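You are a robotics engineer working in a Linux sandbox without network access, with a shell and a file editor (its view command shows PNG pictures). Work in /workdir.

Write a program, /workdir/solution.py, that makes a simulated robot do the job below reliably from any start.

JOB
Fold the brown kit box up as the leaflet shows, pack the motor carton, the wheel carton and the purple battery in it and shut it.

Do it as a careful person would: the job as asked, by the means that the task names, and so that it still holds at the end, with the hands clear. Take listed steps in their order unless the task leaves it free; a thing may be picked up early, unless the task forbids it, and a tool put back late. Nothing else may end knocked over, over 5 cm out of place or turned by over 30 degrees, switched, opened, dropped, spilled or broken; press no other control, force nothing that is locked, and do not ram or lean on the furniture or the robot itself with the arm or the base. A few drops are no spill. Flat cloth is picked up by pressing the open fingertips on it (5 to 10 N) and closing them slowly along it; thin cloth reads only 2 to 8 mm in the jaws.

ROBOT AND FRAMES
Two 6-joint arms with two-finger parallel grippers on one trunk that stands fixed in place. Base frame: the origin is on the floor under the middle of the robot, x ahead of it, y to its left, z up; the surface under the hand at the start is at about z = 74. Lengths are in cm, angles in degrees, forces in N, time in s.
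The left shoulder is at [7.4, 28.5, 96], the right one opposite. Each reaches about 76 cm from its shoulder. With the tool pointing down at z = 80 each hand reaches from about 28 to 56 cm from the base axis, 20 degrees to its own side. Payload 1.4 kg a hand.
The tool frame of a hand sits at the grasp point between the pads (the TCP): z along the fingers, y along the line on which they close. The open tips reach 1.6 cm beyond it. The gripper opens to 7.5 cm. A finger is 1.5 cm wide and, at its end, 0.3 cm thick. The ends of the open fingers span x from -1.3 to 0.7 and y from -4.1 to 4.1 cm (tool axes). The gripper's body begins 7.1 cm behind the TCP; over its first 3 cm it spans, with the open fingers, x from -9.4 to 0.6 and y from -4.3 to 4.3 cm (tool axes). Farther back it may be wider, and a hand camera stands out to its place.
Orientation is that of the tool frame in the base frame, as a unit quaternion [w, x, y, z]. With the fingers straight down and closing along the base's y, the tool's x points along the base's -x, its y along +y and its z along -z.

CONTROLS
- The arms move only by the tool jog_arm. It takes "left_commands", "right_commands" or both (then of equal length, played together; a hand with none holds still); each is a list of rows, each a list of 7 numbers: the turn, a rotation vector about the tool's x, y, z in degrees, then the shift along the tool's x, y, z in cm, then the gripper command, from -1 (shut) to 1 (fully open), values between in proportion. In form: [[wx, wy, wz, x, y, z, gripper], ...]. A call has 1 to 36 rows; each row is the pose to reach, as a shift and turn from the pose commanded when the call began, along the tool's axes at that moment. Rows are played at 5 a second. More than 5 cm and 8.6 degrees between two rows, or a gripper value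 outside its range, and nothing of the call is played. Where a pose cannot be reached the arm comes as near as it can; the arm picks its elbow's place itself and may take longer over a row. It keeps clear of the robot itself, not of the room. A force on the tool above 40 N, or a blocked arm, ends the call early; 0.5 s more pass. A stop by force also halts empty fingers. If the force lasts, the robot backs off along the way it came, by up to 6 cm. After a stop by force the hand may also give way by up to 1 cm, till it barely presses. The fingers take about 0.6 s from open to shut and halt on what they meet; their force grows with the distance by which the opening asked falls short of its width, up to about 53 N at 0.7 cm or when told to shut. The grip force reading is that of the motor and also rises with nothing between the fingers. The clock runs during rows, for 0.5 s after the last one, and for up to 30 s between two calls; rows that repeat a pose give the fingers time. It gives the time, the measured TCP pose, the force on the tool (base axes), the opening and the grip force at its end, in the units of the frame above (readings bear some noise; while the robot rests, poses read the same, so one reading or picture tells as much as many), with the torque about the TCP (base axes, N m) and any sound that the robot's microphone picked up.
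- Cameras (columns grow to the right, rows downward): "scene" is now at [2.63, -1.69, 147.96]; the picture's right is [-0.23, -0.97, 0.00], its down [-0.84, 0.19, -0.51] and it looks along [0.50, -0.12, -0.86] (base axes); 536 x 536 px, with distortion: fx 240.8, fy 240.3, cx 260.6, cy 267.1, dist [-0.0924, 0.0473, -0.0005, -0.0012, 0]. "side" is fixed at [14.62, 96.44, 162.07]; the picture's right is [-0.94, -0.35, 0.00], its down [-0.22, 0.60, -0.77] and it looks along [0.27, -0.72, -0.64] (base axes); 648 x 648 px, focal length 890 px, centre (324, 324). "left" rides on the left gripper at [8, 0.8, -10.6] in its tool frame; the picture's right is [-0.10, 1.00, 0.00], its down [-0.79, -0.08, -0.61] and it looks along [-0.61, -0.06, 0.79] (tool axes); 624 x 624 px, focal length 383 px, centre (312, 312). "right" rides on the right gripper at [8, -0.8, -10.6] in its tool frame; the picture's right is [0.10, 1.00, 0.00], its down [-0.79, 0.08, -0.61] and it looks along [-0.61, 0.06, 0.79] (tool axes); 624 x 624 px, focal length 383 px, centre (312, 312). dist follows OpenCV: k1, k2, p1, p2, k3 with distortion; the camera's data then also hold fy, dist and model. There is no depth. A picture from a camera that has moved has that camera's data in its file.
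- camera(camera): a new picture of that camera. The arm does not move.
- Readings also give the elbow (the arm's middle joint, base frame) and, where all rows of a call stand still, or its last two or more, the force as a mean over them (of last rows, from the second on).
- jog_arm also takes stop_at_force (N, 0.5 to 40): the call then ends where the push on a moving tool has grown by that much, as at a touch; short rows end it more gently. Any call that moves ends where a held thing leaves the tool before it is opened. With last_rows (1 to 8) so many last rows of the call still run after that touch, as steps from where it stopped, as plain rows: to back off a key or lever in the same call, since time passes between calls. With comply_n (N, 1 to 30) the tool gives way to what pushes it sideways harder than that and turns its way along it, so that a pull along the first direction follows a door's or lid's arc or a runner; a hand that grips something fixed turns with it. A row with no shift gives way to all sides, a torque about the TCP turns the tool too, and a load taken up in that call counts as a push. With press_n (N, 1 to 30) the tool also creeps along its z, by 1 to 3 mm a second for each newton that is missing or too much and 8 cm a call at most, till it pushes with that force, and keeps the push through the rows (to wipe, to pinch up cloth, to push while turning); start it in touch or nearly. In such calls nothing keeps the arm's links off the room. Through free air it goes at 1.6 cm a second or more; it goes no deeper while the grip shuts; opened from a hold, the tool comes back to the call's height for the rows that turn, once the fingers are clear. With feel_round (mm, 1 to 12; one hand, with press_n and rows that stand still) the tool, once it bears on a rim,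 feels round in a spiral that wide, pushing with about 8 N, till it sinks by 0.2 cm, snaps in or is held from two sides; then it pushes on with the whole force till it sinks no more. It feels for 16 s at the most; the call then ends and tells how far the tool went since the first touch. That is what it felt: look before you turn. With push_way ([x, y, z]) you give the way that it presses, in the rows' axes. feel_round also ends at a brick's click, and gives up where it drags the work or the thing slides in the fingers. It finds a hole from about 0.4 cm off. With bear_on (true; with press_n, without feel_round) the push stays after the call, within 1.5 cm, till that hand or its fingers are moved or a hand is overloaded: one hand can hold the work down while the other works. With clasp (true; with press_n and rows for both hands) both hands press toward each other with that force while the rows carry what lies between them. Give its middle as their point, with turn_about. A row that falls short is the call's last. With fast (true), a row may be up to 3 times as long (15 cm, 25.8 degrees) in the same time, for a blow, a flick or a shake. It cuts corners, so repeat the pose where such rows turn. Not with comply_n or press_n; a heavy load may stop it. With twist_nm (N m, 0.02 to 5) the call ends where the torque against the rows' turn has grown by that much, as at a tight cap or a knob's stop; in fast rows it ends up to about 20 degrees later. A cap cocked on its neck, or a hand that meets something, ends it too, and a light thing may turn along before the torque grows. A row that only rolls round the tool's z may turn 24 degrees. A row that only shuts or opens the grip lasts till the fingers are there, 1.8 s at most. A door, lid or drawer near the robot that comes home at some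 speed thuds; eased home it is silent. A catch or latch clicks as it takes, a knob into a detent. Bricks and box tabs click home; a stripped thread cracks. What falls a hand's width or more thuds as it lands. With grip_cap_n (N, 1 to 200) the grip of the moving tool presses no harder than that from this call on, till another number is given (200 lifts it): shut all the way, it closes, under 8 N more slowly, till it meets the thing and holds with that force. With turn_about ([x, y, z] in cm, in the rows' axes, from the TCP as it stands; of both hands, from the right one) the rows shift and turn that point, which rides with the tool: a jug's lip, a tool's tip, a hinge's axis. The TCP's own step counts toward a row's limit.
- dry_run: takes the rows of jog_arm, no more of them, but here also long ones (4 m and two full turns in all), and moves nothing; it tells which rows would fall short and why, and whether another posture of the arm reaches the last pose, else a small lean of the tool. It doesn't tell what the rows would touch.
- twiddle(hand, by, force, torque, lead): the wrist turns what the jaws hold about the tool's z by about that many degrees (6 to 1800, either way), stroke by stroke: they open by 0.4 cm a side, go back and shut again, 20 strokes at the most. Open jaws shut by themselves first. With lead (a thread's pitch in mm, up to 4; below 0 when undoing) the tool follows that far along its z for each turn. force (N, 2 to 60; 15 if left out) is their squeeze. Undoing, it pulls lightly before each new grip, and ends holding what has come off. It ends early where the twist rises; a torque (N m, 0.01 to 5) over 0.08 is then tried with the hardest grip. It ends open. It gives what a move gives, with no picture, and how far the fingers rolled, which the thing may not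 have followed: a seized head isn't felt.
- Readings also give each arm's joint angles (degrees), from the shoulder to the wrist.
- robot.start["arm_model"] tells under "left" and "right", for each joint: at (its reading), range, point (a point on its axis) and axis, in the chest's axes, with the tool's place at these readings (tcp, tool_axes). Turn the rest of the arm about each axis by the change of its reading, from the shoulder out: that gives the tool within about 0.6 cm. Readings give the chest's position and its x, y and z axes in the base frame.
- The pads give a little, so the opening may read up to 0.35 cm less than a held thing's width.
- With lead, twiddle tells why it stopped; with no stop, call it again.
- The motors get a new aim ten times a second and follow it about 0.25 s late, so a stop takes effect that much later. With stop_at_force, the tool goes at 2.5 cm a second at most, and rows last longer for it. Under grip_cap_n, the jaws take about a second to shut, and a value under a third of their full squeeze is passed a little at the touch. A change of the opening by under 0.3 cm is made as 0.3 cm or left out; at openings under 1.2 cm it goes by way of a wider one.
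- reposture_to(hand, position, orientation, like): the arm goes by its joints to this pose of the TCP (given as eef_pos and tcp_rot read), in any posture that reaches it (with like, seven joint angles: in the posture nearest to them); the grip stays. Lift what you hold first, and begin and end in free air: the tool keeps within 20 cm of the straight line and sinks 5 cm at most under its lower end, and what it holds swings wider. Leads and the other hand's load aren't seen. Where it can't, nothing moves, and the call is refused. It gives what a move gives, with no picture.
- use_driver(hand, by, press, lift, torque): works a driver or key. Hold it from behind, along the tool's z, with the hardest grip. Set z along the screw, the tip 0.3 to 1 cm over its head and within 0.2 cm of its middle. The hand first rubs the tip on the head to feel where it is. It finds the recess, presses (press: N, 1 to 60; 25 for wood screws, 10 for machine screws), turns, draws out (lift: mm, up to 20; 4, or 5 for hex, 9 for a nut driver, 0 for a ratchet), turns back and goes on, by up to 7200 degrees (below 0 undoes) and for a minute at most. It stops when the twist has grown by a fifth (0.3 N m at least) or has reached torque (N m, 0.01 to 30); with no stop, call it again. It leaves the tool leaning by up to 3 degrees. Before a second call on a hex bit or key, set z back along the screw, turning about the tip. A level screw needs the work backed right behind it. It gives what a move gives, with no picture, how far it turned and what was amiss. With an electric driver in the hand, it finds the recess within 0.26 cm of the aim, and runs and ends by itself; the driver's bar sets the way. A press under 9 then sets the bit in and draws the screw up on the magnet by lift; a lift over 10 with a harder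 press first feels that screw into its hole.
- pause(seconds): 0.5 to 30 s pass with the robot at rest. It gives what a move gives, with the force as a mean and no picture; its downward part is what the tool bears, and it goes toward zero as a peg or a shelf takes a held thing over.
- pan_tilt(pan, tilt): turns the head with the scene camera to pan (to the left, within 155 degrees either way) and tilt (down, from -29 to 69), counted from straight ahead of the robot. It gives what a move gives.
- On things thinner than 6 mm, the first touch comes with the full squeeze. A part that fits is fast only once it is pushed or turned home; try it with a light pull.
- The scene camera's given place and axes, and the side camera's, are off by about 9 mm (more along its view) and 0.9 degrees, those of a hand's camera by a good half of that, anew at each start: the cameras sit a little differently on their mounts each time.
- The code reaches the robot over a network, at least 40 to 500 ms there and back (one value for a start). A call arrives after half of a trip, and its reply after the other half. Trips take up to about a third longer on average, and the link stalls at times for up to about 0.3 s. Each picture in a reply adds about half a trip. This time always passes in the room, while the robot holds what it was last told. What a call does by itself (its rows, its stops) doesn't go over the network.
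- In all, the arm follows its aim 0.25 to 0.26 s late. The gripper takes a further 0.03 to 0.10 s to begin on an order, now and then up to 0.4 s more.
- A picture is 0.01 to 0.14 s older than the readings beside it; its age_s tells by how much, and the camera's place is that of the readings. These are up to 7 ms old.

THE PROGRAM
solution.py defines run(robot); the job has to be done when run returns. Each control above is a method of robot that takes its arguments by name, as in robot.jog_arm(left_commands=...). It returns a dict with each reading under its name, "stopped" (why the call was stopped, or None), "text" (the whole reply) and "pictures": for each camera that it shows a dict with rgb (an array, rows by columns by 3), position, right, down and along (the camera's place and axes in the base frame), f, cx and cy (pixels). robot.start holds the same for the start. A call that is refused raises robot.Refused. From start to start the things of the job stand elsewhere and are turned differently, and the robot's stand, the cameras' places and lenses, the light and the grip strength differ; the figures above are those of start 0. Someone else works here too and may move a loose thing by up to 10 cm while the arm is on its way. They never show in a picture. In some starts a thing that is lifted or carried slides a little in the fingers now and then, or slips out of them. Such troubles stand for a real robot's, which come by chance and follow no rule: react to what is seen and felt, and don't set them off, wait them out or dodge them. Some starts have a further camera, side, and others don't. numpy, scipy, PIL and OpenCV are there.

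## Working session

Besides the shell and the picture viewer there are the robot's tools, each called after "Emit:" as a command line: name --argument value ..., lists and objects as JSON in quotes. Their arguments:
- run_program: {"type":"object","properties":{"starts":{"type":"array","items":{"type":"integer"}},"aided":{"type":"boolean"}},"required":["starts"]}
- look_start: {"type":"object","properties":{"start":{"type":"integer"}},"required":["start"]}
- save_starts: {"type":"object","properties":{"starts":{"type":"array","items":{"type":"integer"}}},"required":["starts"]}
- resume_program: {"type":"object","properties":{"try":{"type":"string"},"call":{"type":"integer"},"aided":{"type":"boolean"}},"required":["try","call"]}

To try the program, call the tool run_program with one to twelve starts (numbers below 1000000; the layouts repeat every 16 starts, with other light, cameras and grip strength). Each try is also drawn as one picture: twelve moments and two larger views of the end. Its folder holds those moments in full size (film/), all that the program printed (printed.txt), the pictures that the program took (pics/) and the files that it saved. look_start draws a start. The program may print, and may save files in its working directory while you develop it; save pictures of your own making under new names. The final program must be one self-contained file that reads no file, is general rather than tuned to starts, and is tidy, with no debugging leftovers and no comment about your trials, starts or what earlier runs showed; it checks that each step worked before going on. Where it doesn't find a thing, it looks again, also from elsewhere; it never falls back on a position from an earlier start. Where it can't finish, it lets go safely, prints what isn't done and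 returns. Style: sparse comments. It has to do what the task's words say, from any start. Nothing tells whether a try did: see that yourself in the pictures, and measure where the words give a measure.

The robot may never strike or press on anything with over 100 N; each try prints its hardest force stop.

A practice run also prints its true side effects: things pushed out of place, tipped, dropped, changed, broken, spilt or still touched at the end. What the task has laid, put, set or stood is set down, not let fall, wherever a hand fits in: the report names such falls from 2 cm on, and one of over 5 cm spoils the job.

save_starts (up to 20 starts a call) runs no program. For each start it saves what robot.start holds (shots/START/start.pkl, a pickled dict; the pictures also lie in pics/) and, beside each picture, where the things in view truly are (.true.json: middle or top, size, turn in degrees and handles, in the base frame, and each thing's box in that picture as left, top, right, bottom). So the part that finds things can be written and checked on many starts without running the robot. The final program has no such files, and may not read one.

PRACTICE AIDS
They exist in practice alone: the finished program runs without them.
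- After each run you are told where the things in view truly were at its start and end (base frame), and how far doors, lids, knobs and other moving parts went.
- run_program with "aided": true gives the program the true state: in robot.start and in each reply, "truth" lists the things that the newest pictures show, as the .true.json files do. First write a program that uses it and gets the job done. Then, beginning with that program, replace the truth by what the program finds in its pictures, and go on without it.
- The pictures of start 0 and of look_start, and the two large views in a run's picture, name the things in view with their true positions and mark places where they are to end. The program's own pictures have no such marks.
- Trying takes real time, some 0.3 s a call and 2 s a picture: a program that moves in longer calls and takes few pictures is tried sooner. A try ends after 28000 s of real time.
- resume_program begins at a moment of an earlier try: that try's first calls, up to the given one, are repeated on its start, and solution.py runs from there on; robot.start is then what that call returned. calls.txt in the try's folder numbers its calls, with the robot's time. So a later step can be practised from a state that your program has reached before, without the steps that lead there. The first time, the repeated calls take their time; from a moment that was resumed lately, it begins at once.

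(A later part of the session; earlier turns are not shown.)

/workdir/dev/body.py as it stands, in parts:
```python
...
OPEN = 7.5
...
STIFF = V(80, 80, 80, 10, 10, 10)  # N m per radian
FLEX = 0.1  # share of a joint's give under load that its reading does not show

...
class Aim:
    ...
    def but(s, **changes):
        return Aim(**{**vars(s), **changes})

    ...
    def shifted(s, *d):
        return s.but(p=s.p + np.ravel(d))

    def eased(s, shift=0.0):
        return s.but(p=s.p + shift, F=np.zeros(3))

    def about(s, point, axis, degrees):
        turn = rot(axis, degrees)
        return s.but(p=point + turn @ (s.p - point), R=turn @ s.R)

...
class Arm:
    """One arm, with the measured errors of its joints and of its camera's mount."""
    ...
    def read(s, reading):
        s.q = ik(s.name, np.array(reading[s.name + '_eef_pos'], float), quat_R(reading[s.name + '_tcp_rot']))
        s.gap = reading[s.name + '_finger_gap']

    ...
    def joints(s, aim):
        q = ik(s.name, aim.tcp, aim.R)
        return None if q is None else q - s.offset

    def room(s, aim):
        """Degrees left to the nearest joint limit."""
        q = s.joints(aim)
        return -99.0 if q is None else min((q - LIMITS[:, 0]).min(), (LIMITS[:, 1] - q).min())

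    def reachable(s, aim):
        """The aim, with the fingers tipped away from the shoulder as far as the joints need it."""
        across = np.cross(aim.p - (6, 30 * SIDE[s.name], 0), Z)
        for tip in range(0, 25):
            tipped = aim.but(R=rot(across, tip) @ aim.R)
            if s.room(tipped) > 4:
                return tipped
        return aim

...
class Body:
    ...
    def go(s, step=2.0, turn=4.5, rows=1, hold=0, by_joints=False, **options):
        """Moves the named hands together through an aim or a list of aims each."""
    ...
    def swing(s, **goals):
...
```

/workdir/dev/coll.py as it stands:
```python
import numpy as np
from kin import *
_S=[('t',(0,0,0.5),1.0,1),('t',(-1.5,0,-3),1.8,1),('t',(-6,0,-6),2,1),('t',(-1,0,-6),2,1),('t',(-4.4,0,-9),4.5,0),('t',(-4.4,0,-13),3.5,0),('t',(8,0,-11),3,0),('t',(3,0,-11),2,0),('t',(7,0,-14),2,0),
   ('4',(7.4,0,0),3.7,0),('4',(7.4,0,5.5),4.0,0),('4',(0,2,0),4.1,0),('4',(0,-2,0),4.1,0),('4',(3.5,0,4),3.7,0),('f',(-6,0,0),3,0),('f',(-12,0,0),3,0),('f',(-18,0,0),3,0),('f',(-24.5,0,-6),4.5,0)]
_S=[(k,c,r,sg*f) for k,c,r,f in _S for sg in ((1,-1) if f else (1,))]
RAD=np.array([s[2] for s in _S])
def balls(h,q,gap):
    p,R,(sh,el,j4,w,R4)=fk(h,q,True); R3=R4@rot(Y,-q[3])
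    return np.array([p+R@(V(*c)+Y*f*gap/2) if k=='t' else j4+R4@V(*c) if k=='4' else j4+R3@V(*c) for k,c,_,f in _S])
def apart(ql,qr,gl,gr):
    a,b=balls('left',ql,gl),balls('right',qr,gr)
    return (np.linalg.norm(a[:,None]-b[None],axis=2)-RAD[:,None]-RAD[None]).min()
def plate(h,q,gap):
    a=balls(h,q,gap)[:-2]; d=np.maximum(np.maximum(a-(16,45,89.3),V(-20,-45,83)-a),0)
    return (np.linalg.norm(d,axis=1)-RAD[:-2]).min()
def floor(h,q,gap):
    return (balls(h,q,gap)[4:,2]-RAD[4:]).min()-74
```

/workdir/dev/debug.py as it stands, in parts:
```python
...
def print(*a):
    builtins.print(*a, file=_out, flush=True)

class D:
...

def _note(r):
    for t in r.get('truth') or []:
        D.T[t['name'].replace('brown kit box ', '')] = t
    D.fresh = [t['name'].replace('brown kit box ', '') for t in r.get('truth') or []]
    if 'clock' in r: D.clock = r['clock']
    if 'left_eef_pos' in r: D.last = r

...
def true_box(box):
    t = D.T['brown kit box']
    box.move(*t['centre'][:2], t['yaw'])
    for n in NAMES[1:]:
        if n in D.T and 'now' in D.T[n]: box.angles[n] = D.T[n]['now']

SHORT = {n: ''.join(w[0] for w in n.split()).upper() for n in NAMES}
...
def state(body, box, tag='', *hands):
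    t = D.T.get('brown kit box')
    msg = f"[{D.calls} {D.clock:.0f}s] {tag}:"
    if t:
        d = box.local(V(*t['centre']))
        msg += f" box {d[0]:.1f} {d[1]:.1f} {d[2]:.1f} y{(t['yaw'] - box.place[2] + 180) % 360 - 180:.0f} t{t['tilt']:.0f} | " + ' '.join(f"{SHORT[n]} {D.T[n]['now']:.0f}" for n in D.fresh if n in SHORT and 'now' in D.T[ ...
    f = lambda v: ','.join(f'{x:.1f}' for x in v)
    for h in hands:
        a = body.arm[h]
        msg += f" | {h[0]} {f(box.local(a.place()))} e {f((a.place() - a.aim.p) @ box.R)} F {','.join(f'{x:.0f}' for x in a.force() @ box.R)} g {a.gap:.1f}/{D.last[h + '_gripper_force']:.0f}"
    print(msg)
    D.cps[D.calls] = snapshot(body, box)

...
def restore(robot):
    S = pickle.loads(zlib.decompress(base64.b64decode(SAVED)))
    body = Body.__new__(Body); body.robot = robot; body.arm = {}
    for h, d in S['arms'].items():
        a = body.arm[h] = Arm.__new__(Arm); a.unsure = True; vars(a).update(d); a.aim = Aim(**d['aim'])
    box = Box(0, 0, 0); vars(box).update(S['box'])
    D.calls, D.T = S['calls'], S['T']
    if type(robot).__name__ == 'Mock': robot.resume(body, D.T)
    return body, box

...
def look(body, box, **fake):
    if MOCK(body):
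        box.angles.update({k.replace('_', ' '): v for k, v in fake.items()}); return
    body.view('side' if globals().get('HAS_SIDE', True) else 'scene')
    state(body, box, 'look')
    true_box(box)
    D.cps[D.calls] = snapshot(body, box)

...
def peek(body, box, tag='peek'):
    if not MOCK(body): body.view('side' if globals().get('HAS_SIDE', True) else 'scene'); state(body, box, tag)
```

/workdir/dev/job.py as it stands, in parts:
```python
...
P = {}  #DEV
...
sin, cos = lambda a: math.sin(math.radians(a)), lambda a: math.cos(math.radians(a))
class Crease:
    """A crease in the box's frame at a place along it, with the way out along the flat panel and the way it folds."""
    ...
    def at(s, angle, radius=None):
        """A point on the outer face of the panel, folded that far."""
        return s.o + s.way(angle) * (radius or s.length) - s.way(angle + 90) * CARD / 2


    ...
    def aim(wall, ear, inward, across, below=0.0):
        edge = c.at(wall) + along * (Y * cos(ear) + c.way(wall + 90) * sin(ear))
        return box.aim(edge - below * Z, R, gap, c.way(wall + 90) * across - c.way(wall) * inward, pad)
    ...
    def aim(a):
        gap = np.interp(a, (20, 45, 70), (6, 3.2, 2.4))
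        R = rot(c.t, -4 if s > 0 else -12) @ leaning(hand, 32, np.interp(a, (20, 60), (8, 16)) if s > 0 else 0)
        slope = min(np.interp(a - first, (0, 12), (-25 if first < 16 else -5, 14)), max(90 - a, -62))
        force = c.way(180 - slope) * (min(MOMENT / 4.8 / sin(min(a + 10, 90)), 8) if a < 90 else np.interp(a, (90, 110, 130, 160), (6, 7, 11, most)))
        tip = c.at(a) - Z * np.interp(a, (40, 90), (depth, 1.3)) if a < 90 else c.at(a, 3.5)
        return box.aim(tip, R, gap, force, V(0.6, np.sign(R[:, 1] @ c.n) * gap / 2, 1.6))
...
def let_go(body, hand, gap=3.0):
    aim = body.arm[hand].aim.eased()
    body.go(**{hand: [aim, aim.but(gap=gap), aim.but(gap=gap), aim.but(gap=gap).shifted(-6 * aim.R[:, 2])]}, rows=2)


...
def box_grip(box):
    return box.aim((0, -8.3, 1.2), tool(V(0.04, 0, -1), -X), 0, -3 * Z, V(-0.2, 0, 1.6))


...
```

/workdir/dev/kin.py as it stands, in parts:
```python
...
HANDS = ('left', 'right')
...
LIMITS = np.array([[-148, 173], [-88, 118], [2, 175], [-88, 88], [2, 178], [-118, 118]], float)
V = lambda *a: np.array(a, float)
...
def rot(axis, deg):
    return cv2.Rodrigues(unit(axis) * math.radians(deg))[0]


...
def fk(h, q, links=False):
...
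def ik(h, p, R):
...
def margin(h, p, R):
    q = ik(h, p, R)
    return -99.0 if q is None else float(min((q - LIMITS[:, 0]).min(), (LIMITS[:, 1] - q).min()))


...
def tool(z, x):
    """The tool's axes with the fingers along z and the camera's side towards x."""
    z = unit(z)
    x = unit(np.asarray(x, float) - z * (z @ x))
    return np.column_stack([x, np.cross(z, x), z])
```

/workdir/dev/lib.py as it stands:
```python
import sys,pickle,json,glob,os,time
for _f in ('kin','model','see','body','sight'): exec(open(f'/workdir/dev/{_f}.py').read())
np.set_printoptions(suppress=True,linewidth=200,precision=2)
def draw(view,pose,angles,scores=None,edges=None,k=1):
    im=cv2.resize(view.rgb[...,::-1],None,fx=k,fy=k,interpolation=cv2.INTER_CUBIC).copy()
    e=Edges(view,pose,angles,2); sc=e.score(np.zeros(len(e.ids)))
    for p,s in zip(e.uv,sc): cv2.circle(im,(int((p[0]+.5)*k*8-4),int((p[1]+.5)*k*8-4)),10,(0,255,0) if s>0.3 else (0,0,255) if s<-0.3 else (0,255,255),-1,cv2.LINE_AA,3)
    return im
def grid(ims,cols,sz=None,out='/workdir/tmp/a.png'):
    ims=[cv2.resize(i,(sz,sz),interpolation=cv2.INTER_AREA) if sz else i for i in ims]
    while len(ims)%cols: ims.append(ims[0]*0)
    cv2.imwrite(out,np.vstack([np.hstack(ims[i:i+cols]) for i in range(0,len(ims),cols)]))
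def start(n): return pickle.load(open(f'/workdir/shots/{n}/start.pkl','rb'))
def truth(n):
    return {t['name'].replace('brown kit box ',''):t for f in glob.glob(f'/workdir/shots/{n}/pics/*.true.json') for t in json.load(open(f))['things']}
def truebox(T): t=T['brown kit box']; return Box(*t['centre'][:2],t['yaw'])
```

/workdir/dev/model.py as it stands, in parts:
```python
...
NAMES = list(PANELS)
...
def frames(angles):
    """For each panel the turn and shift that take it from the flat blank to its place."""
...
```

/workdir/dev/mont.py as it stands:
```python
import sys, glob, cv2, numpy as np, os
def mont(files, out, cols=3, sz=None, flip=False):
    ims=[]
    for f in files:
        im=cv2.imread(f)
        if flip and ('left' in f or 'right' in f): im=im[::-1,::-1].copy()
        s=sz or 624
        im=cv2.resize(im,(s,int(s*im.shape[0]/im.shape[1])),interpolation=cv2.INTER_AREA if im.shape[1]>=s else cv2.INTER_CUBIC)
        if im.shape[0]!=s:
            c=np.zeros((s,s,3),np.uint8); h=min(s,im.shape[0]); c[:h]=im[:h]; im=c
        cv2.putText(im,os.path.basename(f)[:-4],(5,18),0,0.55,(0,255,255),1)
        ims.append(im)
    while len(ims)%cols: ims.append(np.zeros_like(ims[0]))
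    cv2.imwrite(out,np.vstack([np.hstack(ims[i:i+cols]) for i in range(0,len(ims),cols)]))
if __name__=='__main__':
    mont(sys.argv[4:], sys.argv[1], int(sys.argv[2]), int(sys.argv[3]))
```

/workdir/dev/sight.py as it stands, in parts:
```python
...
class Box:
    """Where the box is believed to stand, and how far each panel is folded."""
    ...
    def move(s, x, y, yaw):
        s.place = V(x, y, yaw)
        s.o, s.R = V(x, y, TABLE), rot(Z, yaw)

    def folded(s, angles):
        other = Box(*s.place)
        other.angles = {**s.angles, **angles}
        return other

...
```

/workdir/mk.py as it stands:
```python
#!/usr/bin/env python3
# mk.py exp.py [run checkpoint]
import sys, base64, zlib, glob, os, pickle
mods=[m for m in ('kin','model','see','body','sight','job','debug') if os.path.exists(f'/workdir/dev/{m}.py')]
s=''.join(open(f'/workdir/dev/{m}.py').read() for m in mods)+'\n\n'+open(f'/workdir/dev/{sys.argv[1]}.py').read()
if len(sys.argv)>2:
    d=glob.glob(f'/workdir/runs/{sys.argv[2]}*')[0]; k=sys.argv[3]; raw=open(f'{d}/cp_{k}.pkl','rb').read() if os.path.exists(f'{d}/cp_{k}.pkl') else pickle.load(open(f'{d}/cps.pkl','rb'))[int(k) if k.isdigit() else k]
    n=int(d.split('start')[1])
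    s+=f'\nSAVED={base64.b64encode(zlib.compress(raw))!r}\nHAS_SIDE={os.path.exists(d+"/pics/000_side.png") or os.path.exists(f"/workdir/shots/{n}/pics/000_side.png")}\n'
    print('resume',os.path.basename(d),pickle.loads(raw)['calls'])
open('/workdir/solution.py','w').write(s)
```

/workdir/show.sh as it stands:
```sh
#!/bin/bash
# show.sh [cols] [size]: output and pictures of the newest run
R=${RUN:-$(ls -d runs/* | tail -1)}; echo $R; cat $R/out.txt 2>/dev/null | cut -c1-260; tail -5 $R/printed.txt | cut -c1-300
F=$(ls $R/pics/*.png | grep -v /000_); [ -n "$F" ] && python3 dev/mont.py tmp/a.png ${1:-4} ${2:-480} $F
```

```bash
cd /workdir && cat >> dev/job.py <<'E'


def flap_grip(box, angles, slant=15):
    """The left hand shut on the lid's flap, from its free edge."""
    box = box.folded(angles)
    c = Crease(box, 'lid flap', 0, 3.95)
    way = c.way(box.angles['lid flap'])
    return box.aim(c.o + 1.3 * way, tool(X * sin(slant) - way * cos(slant), -X), 0, (0, 0, 0), V(-0.2, 0, 1.6))


def raise_back(body, box, tilt=26):
    """Tips the box forward to get at the lid, and swings back wall and lid up by the flap."""
    edge = box.at(0, -8.8, 0), box.R @ X
    hold = lambda t: box_grip(box).about(*edge, t)
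    grip = lambda t, back, lid: flap_grip(box, {'back wall': back, 'lid': lid, 'lid flap': 0.15 * lid}).about(*edge, t)
    body.go(right=[hold(t) for t in np.linspace(0, tilt, 4)])
    first = grip(tilt, -2, -1)
    body.swing(left=first.shifted(-5 * first.R[:, 2] + 6 * Z).but(gap=OPEN))
    state(body, box, 'tilted', *HANDS); peek(body, box)  #DEV
    body.go(left=[first.shifted(-5 * first.R[:, 2]).but(gap=OPEN), first.but(gap=OPEN)], step=1.2)
    body.go(left=first, rows=5, hold=3)
    state(body, box, 'pinched', *HANDS); peek(body, box)  #DEV
    path = [(tilt, 0, 0), (tilt * 0.6, 15, 8), (tilt * 0.2, 30, 18), (0, 42, 26), (0, 55, 33), (0, 68, 38)]
    body.go(left=[grip(*p) for p in path], right=[hold(p[0]) for p in path], hold=2)
    state(body, box, 'up', *HANDS); peek(body, box)  #DEV
    body.go(left=[grip(0, 52, 27), grip(0, 36, 16)])
    state(body, box, 'back', *HANDS); peek(body, box)  #DEV


def fold_flap(body, box, top=100):
    body.go(left=[flap_grip(box, {'lid flap': a}) for a in np.linspace(10, top, 8)], hold=3)
    state(body, box, 'flap', *HANDS); peek(body, box)  #DEV
    body.go(left=[flap_grip(box, {'lid flap': a}) for a in np.linspace(top, 0.55 * top, 4)])
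    let_go(body, 'left', 5)
E
cat > dev/e45.py <<'E'
def exp(body, box):
    raise_back(body, box); look(body, box, back_wall=36, lid=16)
    fold_flap(body, box); look(body, box)
E
./mk.py e45 093 274 && python3 dev/mock.py 11
```

```text
resume 093_start11 274
["FAILED the left hand cannot reach [30.6 32.9 94.3] ['exp:1158', 'raise_back:1015', 'swing:563']\n"] 2
```

```bash
cd /workdir && cat > tmp/w2.py <<'E'
exec(open('/workdir/dev/lib.py').read()); exec(open('/workdir/dev/job.py').read())
sys.path.insert(0,'/workdir/dev'); import coll
def ok(g,h='left'):
    m=margin(h,g.tcp,g.R)
    return m if m<0 else min(m,5*coll.plate(h,ik(h,g.tcp,g.R),g.gap))
for x,y in ((38,10),(44,12),(44,18)):
  for yaw in (-10,5,20,35):
    box=Box(x,y,yaw); edge = box.at(0, -8.8, 0), box.R @ X
    for slant in (0,20,40):
      out=f'{x},{y} yaw {yaw:3} sl {slant:2} pinch'
      for t in (15,25,35):
        g=flap_grip(box,{},slant).about(*edge,t); out+=f' {min(ok(g),ok(g.shifted(-4*g.R[:,2]))):4.0f}'
      out+=f" up {ok(flap_grip(box,{'back wall':68,'lid':38},slant)):4.0f} fold"
      for a in (0,50,100,150): out+=f" {ok(flap_grip(box,{'back wall':36,'lid':16,'lid flap':a},slant)):4.0f}"
      print(out)
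E
python3 tmp/w2.py
```

```text
38,10 yaw -10 sl  0 pinch  -99  -99  -99 up    0 fold   -5   20   12  -98
38,10 yaw -10 sl 20 pinch  -99  -28  -16 up   27 fold   25   47   25  -84
38,10 yaw -10 sl 40 pinch   -9    9   21 up   53 fold   38   42   29  -64
38,10 yaw   5 sl  0 pinch  -35  -25  -21 up   -3 fold   14   21   -4 -115
38,10 yaw   5 sl 20 pinch  -12   -3    3 up   20 fold   40   44   24 -114
38,10 yaw   5 sl 40 pinch   -5   11   24 up   43 fold   22   27   20  -97
38,10 yaw  20 sl  0 pinch  -10   -7   -6 up   -5 fold   26   21  -12 -127
38,10 yaw  20 sl 20 pinch  -15    9   11 up   11 fold   29   37    2 -133
38,10 yaw  20 sl 40 pinch  -15    3   25 up   27 fold   10   16    5 -136
38,10 yaw  35 sl  0 pinch  -15    2   -2 up   -6 fold   33   18  -15 -136
38,10 yaw  35 sl 20 pinch  -22    7    3 up    3 fold   22   26   -9 -141
38,10 yaw  35 sl 40 pinch  -22    3   -7 up   10 fold   10   15   -4 -148
44,12 yaw -10 sl  0 pinch  -99  -99  -99 up  -10 fold  -99   12   13  -74
44,12 yaw -10 sl 20 pinch  -99  -99  -99 up   27 fold   16   44   27  -62
44,12 yaw -10 sl 40 pinch  -20    8   21 up   59 fold   39   55   39  -47
44,12 yaw   5 sl  0 pinch  -99  -99  -41 up  -13 fold    6   16   -8  -93
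44,12 yaw   5 sl 20 pinch  -22   -6    3 up   20 fold   38   44   24  -92
44,12 yaw   5 sl 40 pinch    9   17   26 up   49 fold   44   45   24  -69
44,12 yaw  20 sl  0 pinch  -17  -10   -7 up  -15 fold   25   18  -18 -109
44,12 yaw  20 sl 20 pinch   -4   17   22 up   11 fold   40   40    4 -116
44,12 yaw  20 sl 40 pinch  -15    9   29 up   34 fold   22   32   19 -112
44,12 yaw  35 sl  0 pinch  -15    7    8 up  -15 fold   38   18  -22 -120
44,12 yaw  35 sl 20 pinch  -15   12   29 up    2 fold   28   32  -12 -127
44,12 yaw  35 sl 40 pinch  -22    3   16 up   16 fold   11   21    0 -135
44,18 yaw -10 sl  0 pinch  -99  -99  -99 up   -0 fold  -99   13   26  -70
44,18 yaw -10 sl 20 pinch  -99  -99  -99 up   32 fold    2   45   32  -53
44,18 yaw -10 sl 40 pinch  -99  -99   -1 up   59 fold   37   58   35  -45
44,18 yaw   5 sl  0 pinch  -99  -99  -99 up   -4 fold   -6   18    7  -92
44,18 yaw   5 sl 20 pinch  -99  -27  -14 up   26 fold   27   46   25  -81
44,18 yaw   5 sl 40 pinch   -2   17   24 up   55 fold   40   46   32  -60
44,18 yaw  20 sl  0 pinch  -34  -24  -19 up   -7 fold   15   20   -9 -110
44,18 yaw  20 sl 20 pinch   -9    2    8 up   18 fold   40   44   20 -111
44,18 yaw  20 sl 40 pinch   -6    9   25 up   43 fold   22   32   20  -94
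44,18 yaw  35 sl  0 pinch   -7   -4   -3 up   -9 fold   29   19  -16 -122
44,18 yaw  35 sl 20 pinch  -15   12   19 up    9 fold   29   37   -2 -128
44,18 yaw  35 sl 40 pinch  -15    3   24 up   26 fold   11   21   17 -132
```

```bash
cd /workdir && sed -i 's/def flap_grip(box, angles, slant=15)/def flap_grip(box, angles, slant=38)/; s/def raise_back(body, box, tilt=26)/def raise_back(body, box, tilt=33)/; s/path = \[(tilt, 0, 0), (tilt \* 0.6, 15, 8), (tilt \* 0.2, 30, 18), (0, 42, 26)/path = [(tilt, 0, 0), (tilt * 0.6, 16, 9), (tilt * 0.25, 30, 18), (0, 42, 26)/' dev/job.py && ./mk.py e45 093 274 && python3 dev/mock.py 11
```

```text
resume 093_start11 274
mock ok 33
```

Emit:
resume_program --try "093_start11" --call 274 --aided true

```text
start 11: the program ran to its end; ended at 811 s after 16 calls; force stops 0; side effects: kit box front is still touched; kit box inner is still touched; picture: runs/094_start11/film.png
truly, at the start (base frame, cm): brown kit box middle [38.7, 5.2, 74.1], turned 9.0 degrees; motor carton middle [48.6, -21.8, 75.9], turned -85.0 degrees; brown kit box inside top [38.7, 5.4, 74.3], turned 9.0 degrees; wheel carton middle [41.2, -22.2, 75.6], turned -85.0 degrees; purple battery middle [33.7, -22.6, 75.2], turned -90.0 degrees; blue parts tray middle [41.2, -22.2, 74.6], turned -87.0 degrees; brown kit box inner wall middle [41.3, -11.1, 74.1], turned to 0.0 degrees (shut 90.0, open 0.0); brown kit box left side middle [27.3, 3.4, 74.1], turned to 0.0 degrees (shut 90.0, open 0.0); brown kit box left front ear middle [29.0, -7.7, 74.1], turned to -0.0 degrees (shut 90.0, open 0.0); brown kit box wall top middle [40.9, -8.4, 74.1], turned to -0.0 degrees (shut 90.0, open 0.0); brown kit box front wall middle [40.4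, -5.7, 74.1], turned to -0.0 degrees (shut 90.0, open 0.0); brown kit box left back ear middle [25.6, 14.3, 74.1], turned to 0.0 degrees (shut 90.0, open 0.0); brown kit box back wall middle [37.0, 16.2, 74.1], turned to -0.0 degrees (shut 90.0, open 0.0); brown kit box right front ear middle [51.9, -4.1, 74.1], turned to -0.0 degrees (shut 90.0, open 0.0); brown kit box left lid wing middle [24.9, 25.3, 74.1], turned to 0.0 degrees (shut 90.0, open 0.0); brown kit box right side middle [50.1, 7.0, 74.1], turned to 0.0 degrees (shut 90.0, open 0.0)
truly, at the end (base frame, cm): brown kit box middle [38.4, 10.1, 74.1], turned 7.0 degrees; motor carton middle [48.6, -21.8, 75.9], turned -85.0 degrees; brown kit box inside top [38.4, 10.2, 74.3], turned 7.0 degrees; wheel carton middle [41.2, -22.2, 75.6], turned -85.0 degrees; purple battery middle [33.7, -22.6, 75.2], turned -90.0 degrees; brown kit box inner wall middle [39.5, 2.1, 76.7], turned to 98.1 degrees (shut 90.0, open 0.0); brown kit box front wall middle [39.5, 1.5, 76.6], turned to 90.1 degrees (shut 90.0, open 0.0); brown kit box wall top middle [39.5, 1.8, 79.0], turned to 82.4 degrees (shut 90.0, open 0.0); brown kit box right front ear middle [45.7, 2.6, 76.5], turned to 89.7 degrees (shut 90.0, open 0.0); brown kit box left front ear middle [33.4, 1.0, 76.5], turned to 89.7 degrees (shut 90.0, open 0.0); brown kit box lid flap middle [34.6, 39.0, 82.3], turned to 51.6 degrees (shut 90.0, open 0.0); brown kit box right side middle [47.5, 11.2, 76.6], turned to 90.1 degrees (shut 90.0, open 0.0); brown kit box left side middle [29.4, 8.9, 76.6], turned to 91.4 degrees (shut 90.0, open 0.0); brown kit box lid middle [35.7, 30.9, 77.5], turned to 17.1 degrees (shut 90.0, open 0.0); brown kit box left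 lid wing middle [25.2, 29.9, 77.6], turned to 0.8 degrees (shut 90.0, open 0.0); brown kit box right back ear middle [43.7, 19.1, 76.5], turned to 91.9 degrees (shut 90.0, open 0.0)
truly, parts that move: brown kit box inner wall turns from 90 (shut) to 0 (open) degrees: 0 at the start, 0 to 98.2 on the way, 98.1 at the end; brown kit box left side turns from 90 (shut) to 0 (open) degrees: 0 at the start, 0 to 91.5 on the way, 91.4 at the end; brown kit box left front ear turns from 90 (shut) to 0 (open) degrees: -0 at the start, -0 to 89.8 on the way, 89.7 at the end; brown kit box wall top turns from 90 (shut) to 0 (open) degrees: -0 at the start, -0 to 82.4 on the way, 82.4 at the end; brown kit box front wall turns from 90 (shut) to 0 (open) degrees: -0 at the start, -0 to 90.3 on the way, 90.1 at the end; brown kit box left back ear turns from 90 (shut) to 0 (open) degrees: 0 at the start, -27.6 to 169.6 on the way, 89.7 at the end; brown kit box back wall turns from 90 (shut) to 0 (open) degrees: -0 at the start, -0 to -0 on the way, -0 at the end; brown kit box right front ear turns from 90 (shut) to 0 (open) degrees: -0 at the start, -0 to 89.8 on the way, 89.7 at the end
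```

```bash
cd /workdir && ./show.sh 4 420
```

```text
runs/094_start11
[276 784s] tilted: box -0.3 -1.5 4.6 y1 t31 | IW 98 FW 90 WT 82 RFE 90 LFE 90 RS 90 LS 91 RBE 92 LBE 90 LID -2 | l -3.2,28.6,28.6 e -0.2,0.1,-0.3 F 1,-0,0 g 7.5/0 | r 0.1,-9.5,1.4 e 0.1,-0.4,0.1 F 0,1,-2 g 0.9/52
[277 784s] peek: box -0.3 -1.5 4.6 y1 t31 | IW 98 FW 90 WT 82 RFE 90 LFE 90 RS 90 LS 91 RBE 92 LBE 90 LID -2
[279 789s] pinched: box -0.3 -1.5 4.6 y1 t31 | FLAP -2 IW 98 FW 90 WT 82 RFE 90 LFE 90 RS 90 LS 91 LLW 1 | l 0.2,25.2,20.8 e 0.2,0.1,-0.1 F -1,0,0 g 0.2/53 | r 0.0,-9.5,1.4 e 0.0,-0.4,0.1 F 0,0,-2 g 0.9/53
[280 789s] peek: box -0.3 -1.5 4.6 y1 t31 | FLAP -2 IW 98 FW 90 WT 82 RFE 90 LFE 90 RS 90 LS 91 LLW 1
[281 794s] up: box -0.2 -0.1 0.3 y1 t1 | FLAP 4 IW 98 FW 90 WT 82 RFE 90 LFE 90 LID 46 RS 90 LS 91 LLW 1 | l 0.4,5.6,21.3 e 0.4,0.1,-0.2 F -3,-1,3 g 0.2/53 | r -0.0,-8.5,1.5 e -0.0,-0.2,0.3 F 0,0,-2 g 0.9/53
[282 794s] peek: box -0.2 -0.1 0.3 y1 t1 | FLAP 4 IW 98 FW 90 WT 82 RFE 90 LFE 90 LID 46 RS 90 LS 91 LLW 1
[283 798s] back: box -0.2 0.2 0.2 y0 t0 | FLAP 2 IW 98 FW 90 WT 82 RFE 90 LFE 90 LID 22 RS 90 LS 91 LLW 1 | l 0.6,23.9,16.9 e 0.6,0.6,0.1 F -2,0,2 g 0.2/53 | r -0.2,-8.3,1.4 e -0.2,-0.0,0.2 F 0,-0,-3 g 0.9/53
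[284 798s] peek: box -0.2 0.2 0.2 y0 t0 | FLAP 1 IW 98 FW 90 WT 82 RFE 90 LFE 90 LID 22 RS 90 LS 91 LLW 1
[285 798s] look: box -0.2 0.2 0.2 y0 t0 | FLAP 1 IW 98 FW 90 WT 82 RFE 90 LFE 90 LID 22 RS 90 LS 91 LLW 1
[286 805s] flap: box -0.0 -0.3 0.1 y1 t0 | FLAP 100 IW 98 FW 90 WT 82 RFE 90 LFE 90 LID 20 RS 90 LS 91 LLW 1 | l 0.2,27.9,7.3 e 0.2,0.0,-0.0 F -2,-1,3 g 0.2/52 | r 0.0,-8.7,1.4 e -0.2,-0.2,0.2 F 0,0,-3 g 0.9/53
[287 805s] peek: box -0.0 -0.3 0.1 y1 t0 | FLAP 100 IW 98 FW 90 WT 82 RFE 90 LFE 90 LID 20 RS 90 LS 91 LLW 1
[290 811s] look: box -0.0 -0.2 0.1 y0 t0 | IW 98 FW 90 WT 82 RFE 90 FLAP 52 LFE 90 RS 90 LS 91 LID 17 LLW 1 RBE 92
```

View /workdir/tmp/a.png

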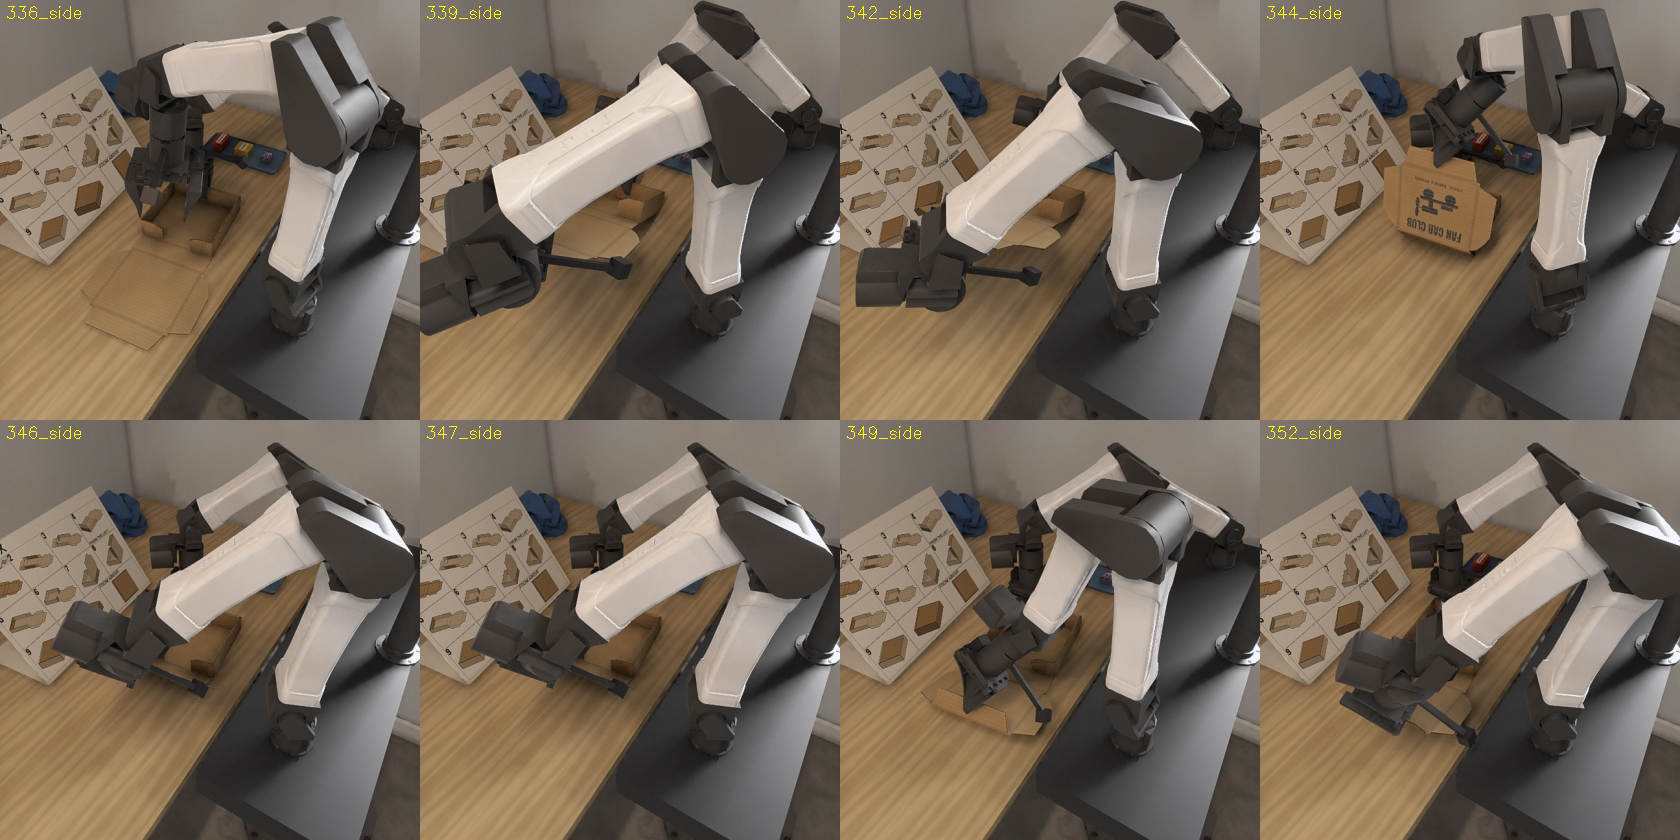

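```bash
cd /workdir && python3 - <<'E'
s=open('dev/debug.py').read()
s=s.replace('''    D.fresh = [t['name']''','''    if 'lid' in [t['name'].replace('brown kit box ', '') for t in r.get('truth') or []] and 'brown kit box' in D.T: _back()
    D.fresh = [t['name']''')
s=s.replace('''def _note(r):''','''def _back():
    t = D.T['brown kit box']
    if t['tilt'] > 4: return
    q = (V(*D.T['lid']['centre']) - t['centre']) @ rot(Z, t['yaw'])
    def miss(b):
        R, o = frames({'back wall': b, 'lid': D.T['lid']['now']})['lid']
        return np.linalg.norm((R @ V(0, 21.625, 0.15) + o - (0, 0, 0.15) - q)[1:])
    D.T['back wall'] = dict(D.T.get('back wall', {}), now=float(min(np.arange(-20, 100, 0.5), key=miss)))

def _note(r):''')
s=s.replace("for n in D.fresh if n in SHORT and","for n in NAMES if (n in D.fresh or n == 'back wall' and 'lid' in D.fresh) and n not in P.get('mute', ()) and")
s=s.replace("    D.calls, D.T = S['calls'], S['T']\n","    D.calls, D.T = S['calls'], S['T']\n    if 'lid' in D.T: _back()\n")
open('dev/debug.py','w').write(s)
s=open('dev/job.py').read()
s+='''

def carry(body, box, goal, rise=0.8):
    """Moves the box that the right hand holds."""
    stages = [Box(*(box.place + (goal - box.place) * t)) for t in np.linspace(0, 1, 5)]
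    body.go(right=[box_grip(b).eased(rise * Z) for b in stages] + [box_grip(stages[-1])], hold=2)
    box.move(*goal)


def wing_grip(box, side, angle, slant=15):
    """The left hand shut on a wing of the lid, from its upper end."""
    c, up = Crease(box, side + ' lid wing', 25.8, 3.95), frames(box.angles)['lid'][0] @ Y
    return box.aim(c.o + 2.3 * c.way(angle), tool(-up * cos(slant) - c.way(angle) * sin(slant), -c.way(angle)), 0, (0, 0, 0), V(0.6, 0, 1.6))


def fold_wing(body, box, side, top=158):
    arm = body.arm['left']
    first = next(a for a in range(0, 90, 5) if arm.room(wing_grip(box, side, a)) > 6)
    around = wing_grip(box, side, 0).but(R=wing_grip(box, side, first).R, gap=5)
    print('first', first)  #DEV
    body.swing(left=around.shifted(-6 * around.R[:, 2]))
    body.go(left=around, step=1.2)
    state(body, box, 'around', 'left'); peek(body, box)  #DEV
    body.go(left=wing_grip(box, side, first), rows=5, hold=3)
    state(body, box, 'pinched', 'left')  #DEV
    body.go(left=[wing_grip(box, side, a) for a in np.linspace(first, top, 12)], hold=3)
    state(body, box, 'wing', 'left'); peek(body, box)  #DEV
    body.go(left=[wing_grip(box, side, a) for a in np.linspace(top, 92, 5)])
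    let_go(body, 'left', 4)
'''
open('dev/job.py','w').write(s)
E
cat > dev/e46.py <<'E'
def exp(body, box):
    P['mute'] = NAMES[1:4] + ['left side', 'right side', 'left front ear', 'right front ear']
    true_box(box); print(box.angles)
    fold_flap(body, box); look(body, box)
    body.swing(left=body.arm['left'].aim.shifted(5 * Z))
    carry(body, box, V(42, 11, 38)); look(body, box)
    for side in ('right', 'left'):
        fold_wing(body, box, side); look(body, box)
E
./mk.py e46 094 285 && python3 dev/mock.py 11; cat tmp/out.txt | grep -v '^\[' 
```

```text
resume 094_start11 285
mock ok 69
  near fold_wing:1052:left arms/sent/plate/table/joint/endlag [13.8 13.1  0.4  6.8 18.8 -0.7]
  near fold_wing:1053:left arms/sent/plate/table/joint/endlag [23.  22.6 -1.8  6.8  7.  -1.3]
  near fold_wing:1055:left arms/sent/plate/table/joint/endlag [23.4 22.8 -1.7  6.8  7.1 -0.7]
  near fold_wing:1057:left arms/sent/plate/table/joint/endlag [15.5 14.2 -0.3  6.8  7.3 -1.7]
{'front wall': 90.0, 'wall top': 82.4, 'inner wall': 98.1, 'back wall': 32.0, 'lid': 21.8, 'lid flap': 1.0, 'left side': 91.4, 'left front ear': 89.6, 'left back ear': 89.7, 'left lid wing': 0.9, 'right side': 90.1, 'right front ear': 89.6, 'right back ear': 91.9, 'right lid wing': 0.3}
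first 0
first 5
```

```bash
cd /workdir && python3 - <<'E'
s=open('dev/body.py').read()
s=s.replace('''        """Degrees left to the nearest joint limit."""
        q = s.joints(aim)
        return -99.0 if q is None else min((q - LIMITS[:, 0]).min(), (LIMITS[:, 1] - q).min())
''','''        """Degrees left to the nearest joint limit."""
        q = s.joints(aim)
        return -99.0 if q is None else min((q - LIMITS[:, 0]).min(), (LIMITS[:, 1] - q).min())

    def free(s, aim):
        """Whether the aim is well within reach, with camera and wrist clear of the robot's own stand."""
        if s.room(aim) < 6:
            return False
        parts = aim.tcp + np.array([(8, 0, -11), (-4.4, 0, -9), (-4.4, 0, -17)]) @ aim.R.T
        parts = np.vstack([parts, fk(s.name, s.joints(aim), True)[2][2]])
        return bool((np.linalg.norm(np.maximum(parts[:, ::2] - (16, 89.3), 0), axis=1) > (5, 6, 6.5, 6.5)).all())
''')
open('dev/body.py','w').write(s)
s=open('dev/job.py').read()
s=s.replace("if arm.room(wing_grip(box, side, a)) > 6)","if arm.free(wing_grip(box, side, a)))")
open('dev/job.py','w').write(s)
E
./mk.py e46 094 285 && python3 dev/mock.py 11; cat tmp/out.txt | grep -v '^\[' 
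```

```text
resume 094_start11 285
mock ok 66
  near fold_wing:1060:left arms/sent/plate/table/joint/endlag [13.9 13.2  0.7  6.8 21.3 -0.6]
  near fold_wing:1061:left arms/sent/plate/table/joint/endlag [22.9 22.5 -1.8  6.8 10.1 -1.3]
  near fold_wing:1063:left arms/sent/plate/table/joint/endlag [23.2 22.5 -1.5  6.8 10.3 -0.7]
  near fold_wing:1065:left arms/sent/plate/table/joint/endlag [15.5 14.2  0.5  6.8 11.1 -1.7]
{'front wall': 90.0, 'wall top': 82.4, 'inner wall': 98.1, 'back wall': 32.0, 'lid': 21.8, 'lid flap': 1.0, 'left side': 91.4, 'left front ear': 89.6, 'left back ear': 89.7, 'left lid wing': 0.9, 'right side': 90.1, 'right front ear': 89.6, 'right back ear': 91.9, 'right lid wing': 0.3}
first 0
first 15
```

```bash
cd /workdir && python3 - <<'E'
s=open('dev/body.py').read()
i=s.index('        if s.room(aim) < 6:'); j=s.index('    def reachable')
s=s[:i]+'''        return s.room(aim) > 6 and (np.linalg.norm(np.maximum(s.bulk(aim)[:, ::2] - STAND, 0), axis=1) - BULK > 1.5).all()

    def bulk(s, aim):
        """The middles of balls with the radii BULK that stand for camera, gripper, wrist and forearm."""
        _, _, (_, elbow, bend, wrist, R) = fk(s.name, ik(s.name, aim.tcp, aim.R), True)
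        hand = aim.tcp + np.array([(8, 0, -11), (-4.4, 0, -9), (-4.4, 0, -13)]) @ aim.R.T
        return np.vstack([hand, wrist, wrist + 5.5 * R[:, 2], bend, 0.7 * bend + 0.3 * elbow])

'''+s[j:]
s=s.replace('''FLEX = 0.1''','''BULK = V(3, 4.5, 3.5, 3.7, 4, 5, 3.5)
STAND = V(16, 89.3)  # front and top of the plate that the arms stand on
FLEX = 0.1''')
open('dev/body.py','w').write(s)
E
./mk.py e46 094 285 && python3 dev/mock.py 11; cat tmp/out.txt | grep -v '^\[' 
```

```text
resume 094_start11 285
mock ok 66
  near fold_wing:1064:left arms/sent/plate/table/joint/endlag [13.9 13.2  0.7  6.8 21.3 -0.6]
  near fold_wing:1065:left arms/sent/plate/table/joint/endlag [22.9 22.5 -1.8  6.8 10.1 -1.3]
  near fold_wing:1067:left arms/sent/plate/table/joint/endlag [23.2 22.5 -1.5  6.8 10.3 -0.7]
  near fold_wing:1069:left arms/sent/plate/table/joint/endlag [15.5 14.2  0.5  6.8 11.1 -1.7]
{'front wall': 90.0, 'wall top': 82.4, 'inner wall': 98.1, 'back wall': 32.0, 'lid': 21.8, 'lid flap': 1.0, 'left side': 91.4, 'left front ear': 89.6, 'left back ear': 89.7, 'left lid wing': 0.9, 'right side': 90.1, 'right front ear': 89.6, 'right back ear': 91.9, 'right lid wing': 0.3}
first 0
first 15
```

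```bash
cd /workdir && cat > tmp/w3.py <<'E'
exec(open('/workdir/dev/lib.py').read()); exec(open('/workdir/dev/job.py').read())
arm=Arm('left',start(11))
for x,y in ((36,10),(40,10),(44,10),(48,10),(44,16)):
  for yaw in (0,10,20,30,40,50):
    out=f'{x},{y} yaw {yaw:2}'
    for side in ('left','right'):
      out+=' || '+side
      for b,l in ((32,20),(48,20),(48,35)):
        box=Box(x,y,yaw).folded({'back wall':b,'lid':l})
        ok=[a for a in range(0,161,10) if arm.free(wing_grip(box,side,a,18))]
        out+=f' {b+l}:'+(f'{ok[0]:3}-{ok[-1]:3}'+('*' if len(ok)!=(ok[-1]-ok[0])//10+1 else ' ') if ok else 'none    ')
    print(out)
E
python3 tmp/w3.py
```

```text
36,10 yaw  0 || left 52: 70-160  68: 50-160  83: 30-160  || right 52: 70-110  68: 70-120  83: 80-130 
36,10 yaw 10 || left 52: 50-160  68: 20-160  83: 10-160  || right 52: 50-120  68: 60-130  83: 80-140 
36,10 yaw 20 || left 52: 30-160  68:  0-160  83:  0-160  || right 52:  0-130  68: 40-140  83: 80-150 
36,10 yaw 30 || left 52: 20-160  68:  0-160  83:  0-160  || right 52:  0-140  68:  0-160  83:  0-160*
36,10 yaw 40 || left 52: 20-160  68:  0-160  83:  0-160  || right 52:  0-160  68:  0-160  83:  0-160 
36,10 yaw 50 || left 52: 20-160  68:  0-160  83:  0-160  || right 52:  0-160  68:  0-160  83:  0-160 
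40,10 yaw  0 || left 52: 70-160  68: 50-160  83: 40-160  || right 52: 80-110  68: 80-120  83: 90-130 
40,10 yaw 10 || left 52: 50-160  68: 30-160  83: 20-160  || right 52: 60-120  68: 80-130  83: 90-140 
40,10 yaw 20 || left 52: 20-160  68: 10-160  83:  0-160  || right 52: 40-130  68: 60-140  83: 90-150 
40,10 yaw 30 || left 52: 20-160  68:  0-160  83:  0-160  || right 52:  0-140  68:  0-150  83: 90-160 
40,10 yaw 40 || left 52: 20-160  68:  0-160  83:  0-160  || right 52:  0-160  68:  0-160  83:  0-160*
40,10 yaw 50 || left 52: 20-160  68:  0-160  83:  0-160  || right 52:  0-160  68:  0-160  83:  0-160 
44,10 yaw  0 || left 52: 70-140  68: 50-150  83: 40-130  || right 52: 90-110  68:100-120  83:110-130 
44,10 yaw 10 || left 52: 50-160  68: 40-160  83: 20-140  || right 52: 80-120  68: 90-130  83:100-140 
44,10 yaw 20 || left 52: 30-160  68: 10-160  83: 10-160  || right 52: 60-130  68: 80-140  83:100-150 
44,10 yaw 30 || left 52: 20-160  68:  0-160  83:  0-160  || right 52:  0-150  68: 60-150  83:100-160 
44,10 yaw 40 || left 52: 20-160  68:  0-160  83:  0-160  || right 52:  0-160  68:  0-160  83:100-160 
44,10 yaw 50 || left 52: 20-160  68:  0-160  83:  0-160  || right 52:  0-160  68:  0-160  83:  0-160*
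48,10 yaw  0 || left 52: 70-130  68: 60-130  83: 40-110  || right 52:100-110  68:110-120  83:120-130 
48,10 yaw 10 || left 52: 50-160  68: 40-160  83: 30-110  || right 52: 90-120  68:100-130  83:120-140 
48,10 yaw 20 || left 52: 30-160  68: 20-160  83: 10-110  || right 52: 70-130  68: 90-140  83:110-150 
48,10 yaw 30 || left 52: 20-160  68:  0-160  83:  0-160* || right 52: 40-150  68: 80-150  83:110-160 
48,10 yaw 40 || left 52: 20-160  68:  0-160  83:  0-160  || right 52:  0-160  68:  0-160* 83:110-160 
48,10 yaw 50 || left 52: 20-160  68:  0-160  83:  0-160* || right 52:  0-160  68:  0-160  83:  0-160*
44,16 yaw  0 || left 52: 90-130  68: 70-140  83: 50-140  || right 52: 90-100  68: 90-110  83:100-120 
44,16 yaw 10 || left 52: 70-160  68: 50-160  83: 40-160  || right 52: 80-110  68: 90-120  83:100-130 
44,16 yaw 20 || left 52: 50-160  68: 30-160  83: 20-160  || right 52: 70-120  68: 80-130  83:100-140 
44,16 yaw 30 || left 52: 20-160  68: 10-160  83:  0-160  || right 52: 40-130  68: 70-140  83:100-150 
44,16 yaw 40 || left 52: 20-160  68:  0-160  83:  0-160  || right 52:  0-150  68:  0-150  83: 90-160 
44,16 yaw 50 || left 52: 20-160  68:  0-160  83:  0-160  || right 52:  0-160  68:  0-160  83:  0-160*
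```

```bash
cd /workdir && cat > tmp/w4.py <<'E'
exec(open('/workdir/dev/lib.py').read()); exec(open('/workdir/dev/job.py').read())
sys.path.insert(0,'/workdir/dev'); import coll
arm=Arm('left',start(11))
box=Box(42,11,38).folded({'back wall':32,'lid':22})
for a in range(0,161,20):
    g=wing_grip(box,'left',a); q=ik('left',g.tcp,g.R); b=coll.balls('left',q,0)[:-2]
    d=np.linalg.norm(np.maximum(np.maximum(b-(16,45,89.3),V(-20,-45,83)-b),0),axis=1)-coll.RAD[:-2]; k=d.argmin()
    print(a,arm.free(g),d[k].round(1),coll._S[k],b[k].round(1),arm.bulk(g)[0].round(1))
E
python3 tmp/w4.py; sed -n 1062,1070p solution.py
```

```text
0 False -0.6 ('t', (-1.5, 0, -3), 1.8, 1) [17.1 19.8 89.8] [19.  28.9 98.1]
20 True 1.0 ('t', (-1.5, 0, -3), 1.8, 1) [18.3 18.8 91. ] [18.6 29.2 97.8]
40 True 2.9 ('t', (-1.5, 0, -3), 1.8, 1) [19.9 18.3 91.9] [18.2 29.3 97.5]
60 True 4.8 ('t', (-1.5, 0, -3), 1.8, 1) [21.6 18.5 92.7] [17.7 29.3 97.3]
80 True 5.0 ('t', (8, 0, -11), 3, 0) [17.2 29.1 97.2] [17.2 29.1 97.2]
100 True 4.9 ('t', (8, 0, -11), 3, 0) [16.7 28.7 97.2] [16.7 28.7 97.2]
120 True 5.0 ('t', (8, 0, -11), 3, 0) [16.4 28.3 97.3] [16.4 28.3 97.3]
140 True 5.2 ('t', (8, 0, -11), 3, 0) [16.3 27.8 97.5] [16.3 27.8 97.5]
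160 True 5.5 ('t', (8, 0, -11), 3, 0) [16.3 27.3 97.8] [16.3 27.3 97.8]
    around = wing_grip(box, side, 0).but(R=wing_grip(box, side, first).R, gap=5)
    print('first', first)  #DEV
    body.swing(left=around.shifted(-6 * around.R[:, 2]))
    body.go(left=around, step=1.2)
    state(body, box, 'around', 'left'); peek(body, box)  #DEV
    body.go(left=wing_grip(box, side, first), rows=5, hold=3)
    state(body, box, 'pinched', 'left')  #DEV
    body.go(left=[wing_grip(box, side, a) for a in np.linspace(first, top, 12)], hold=3)
    state(body, box, 'wing', 'left'); peek(body, box)  #DEV
```

```bash
cd /workdir && sed -i 's/BULK = V(3, 4.5/BULK = V(2, 3, 4.5/; s/np.array(\[(8, 0, -11), (-4.4, 0, -9), (-4.4, 0, -13)\]) @ aim.R.T/np.array([(-1.5, 0, -3), (8, 0, -11), (-4.4, 0, -9), (-4.4, 0, -13)]) @ aim.R.T/; s/that stand for camera,/that stand for fingers, camera,/' dev/body.py
cat > dev/e46.py <<'E'
def exp(body, box):
    P['mute'] = NAMES[1:4] + ['left side', 'right side', 'left front ear', 'right front ear']
    true_box(box)
    fold_flap(body, box); look(body, box)
    for side, pose in (('left', V(42, 10, 22)), ('right', V(44, 10, 41))):
        body.swing(left=body.arm['left'].aim.shifted(5 * Z))
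        carry(body, box, pose); look(body, box)
        fold_wing(body, box, side); look(body, box)
E
./mk.py e46 094 285 && python3 dev/mock.py 11; cat tmp/out.txt | grep -v '^\[' 
```

```text
resume 094_start11 285
["FAILED the left hand cannot reach [22.  27.4 92. ] ['exp:1216', 'fold_wing:1064', 'swing:575']\n"] 16
first 20
FAILED the left hand cannot reach [22.  27.4 92. ] ['exp:1216', 'fold_wing:1064', 'swing:575']
```

```bash
cd /workdir && python3 - <<'E'
s=open('dev/job.py').read()
i=s.index("    first = next(a for a in range(0, 90, 5)"); j=s.index("    print('first', first)")
s=s[:i]+'''    for first in range(0, 60, 5):
        around = wing_grip(box, side, 0).but(R=wing_grip(box, side, first).R, gap=5)
        if arm.free(wing_grip(box, side, first)) and arm.free(around.shifted(-5 * around.R[:, 2])):
            break
'''+s[j:].replace("around.shifted(-6 * around.R[:, 2])","around.shifted(-5 * around.R[:, 2])")
open('dev/job.py','w').write(s)
E
./mk.py e46 094 285 && python3 dev/mock.py 11; cat tmp/out.txt | grep -v '^\[' 
```

```text
resume 094_start11 285
mock ok 73
  near fold_wing:1067:left arms/sent/plate/table/joint/endlag [22.9 22.8  0.7  6.8 11.5 -1.2]
first 30
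first 0
```

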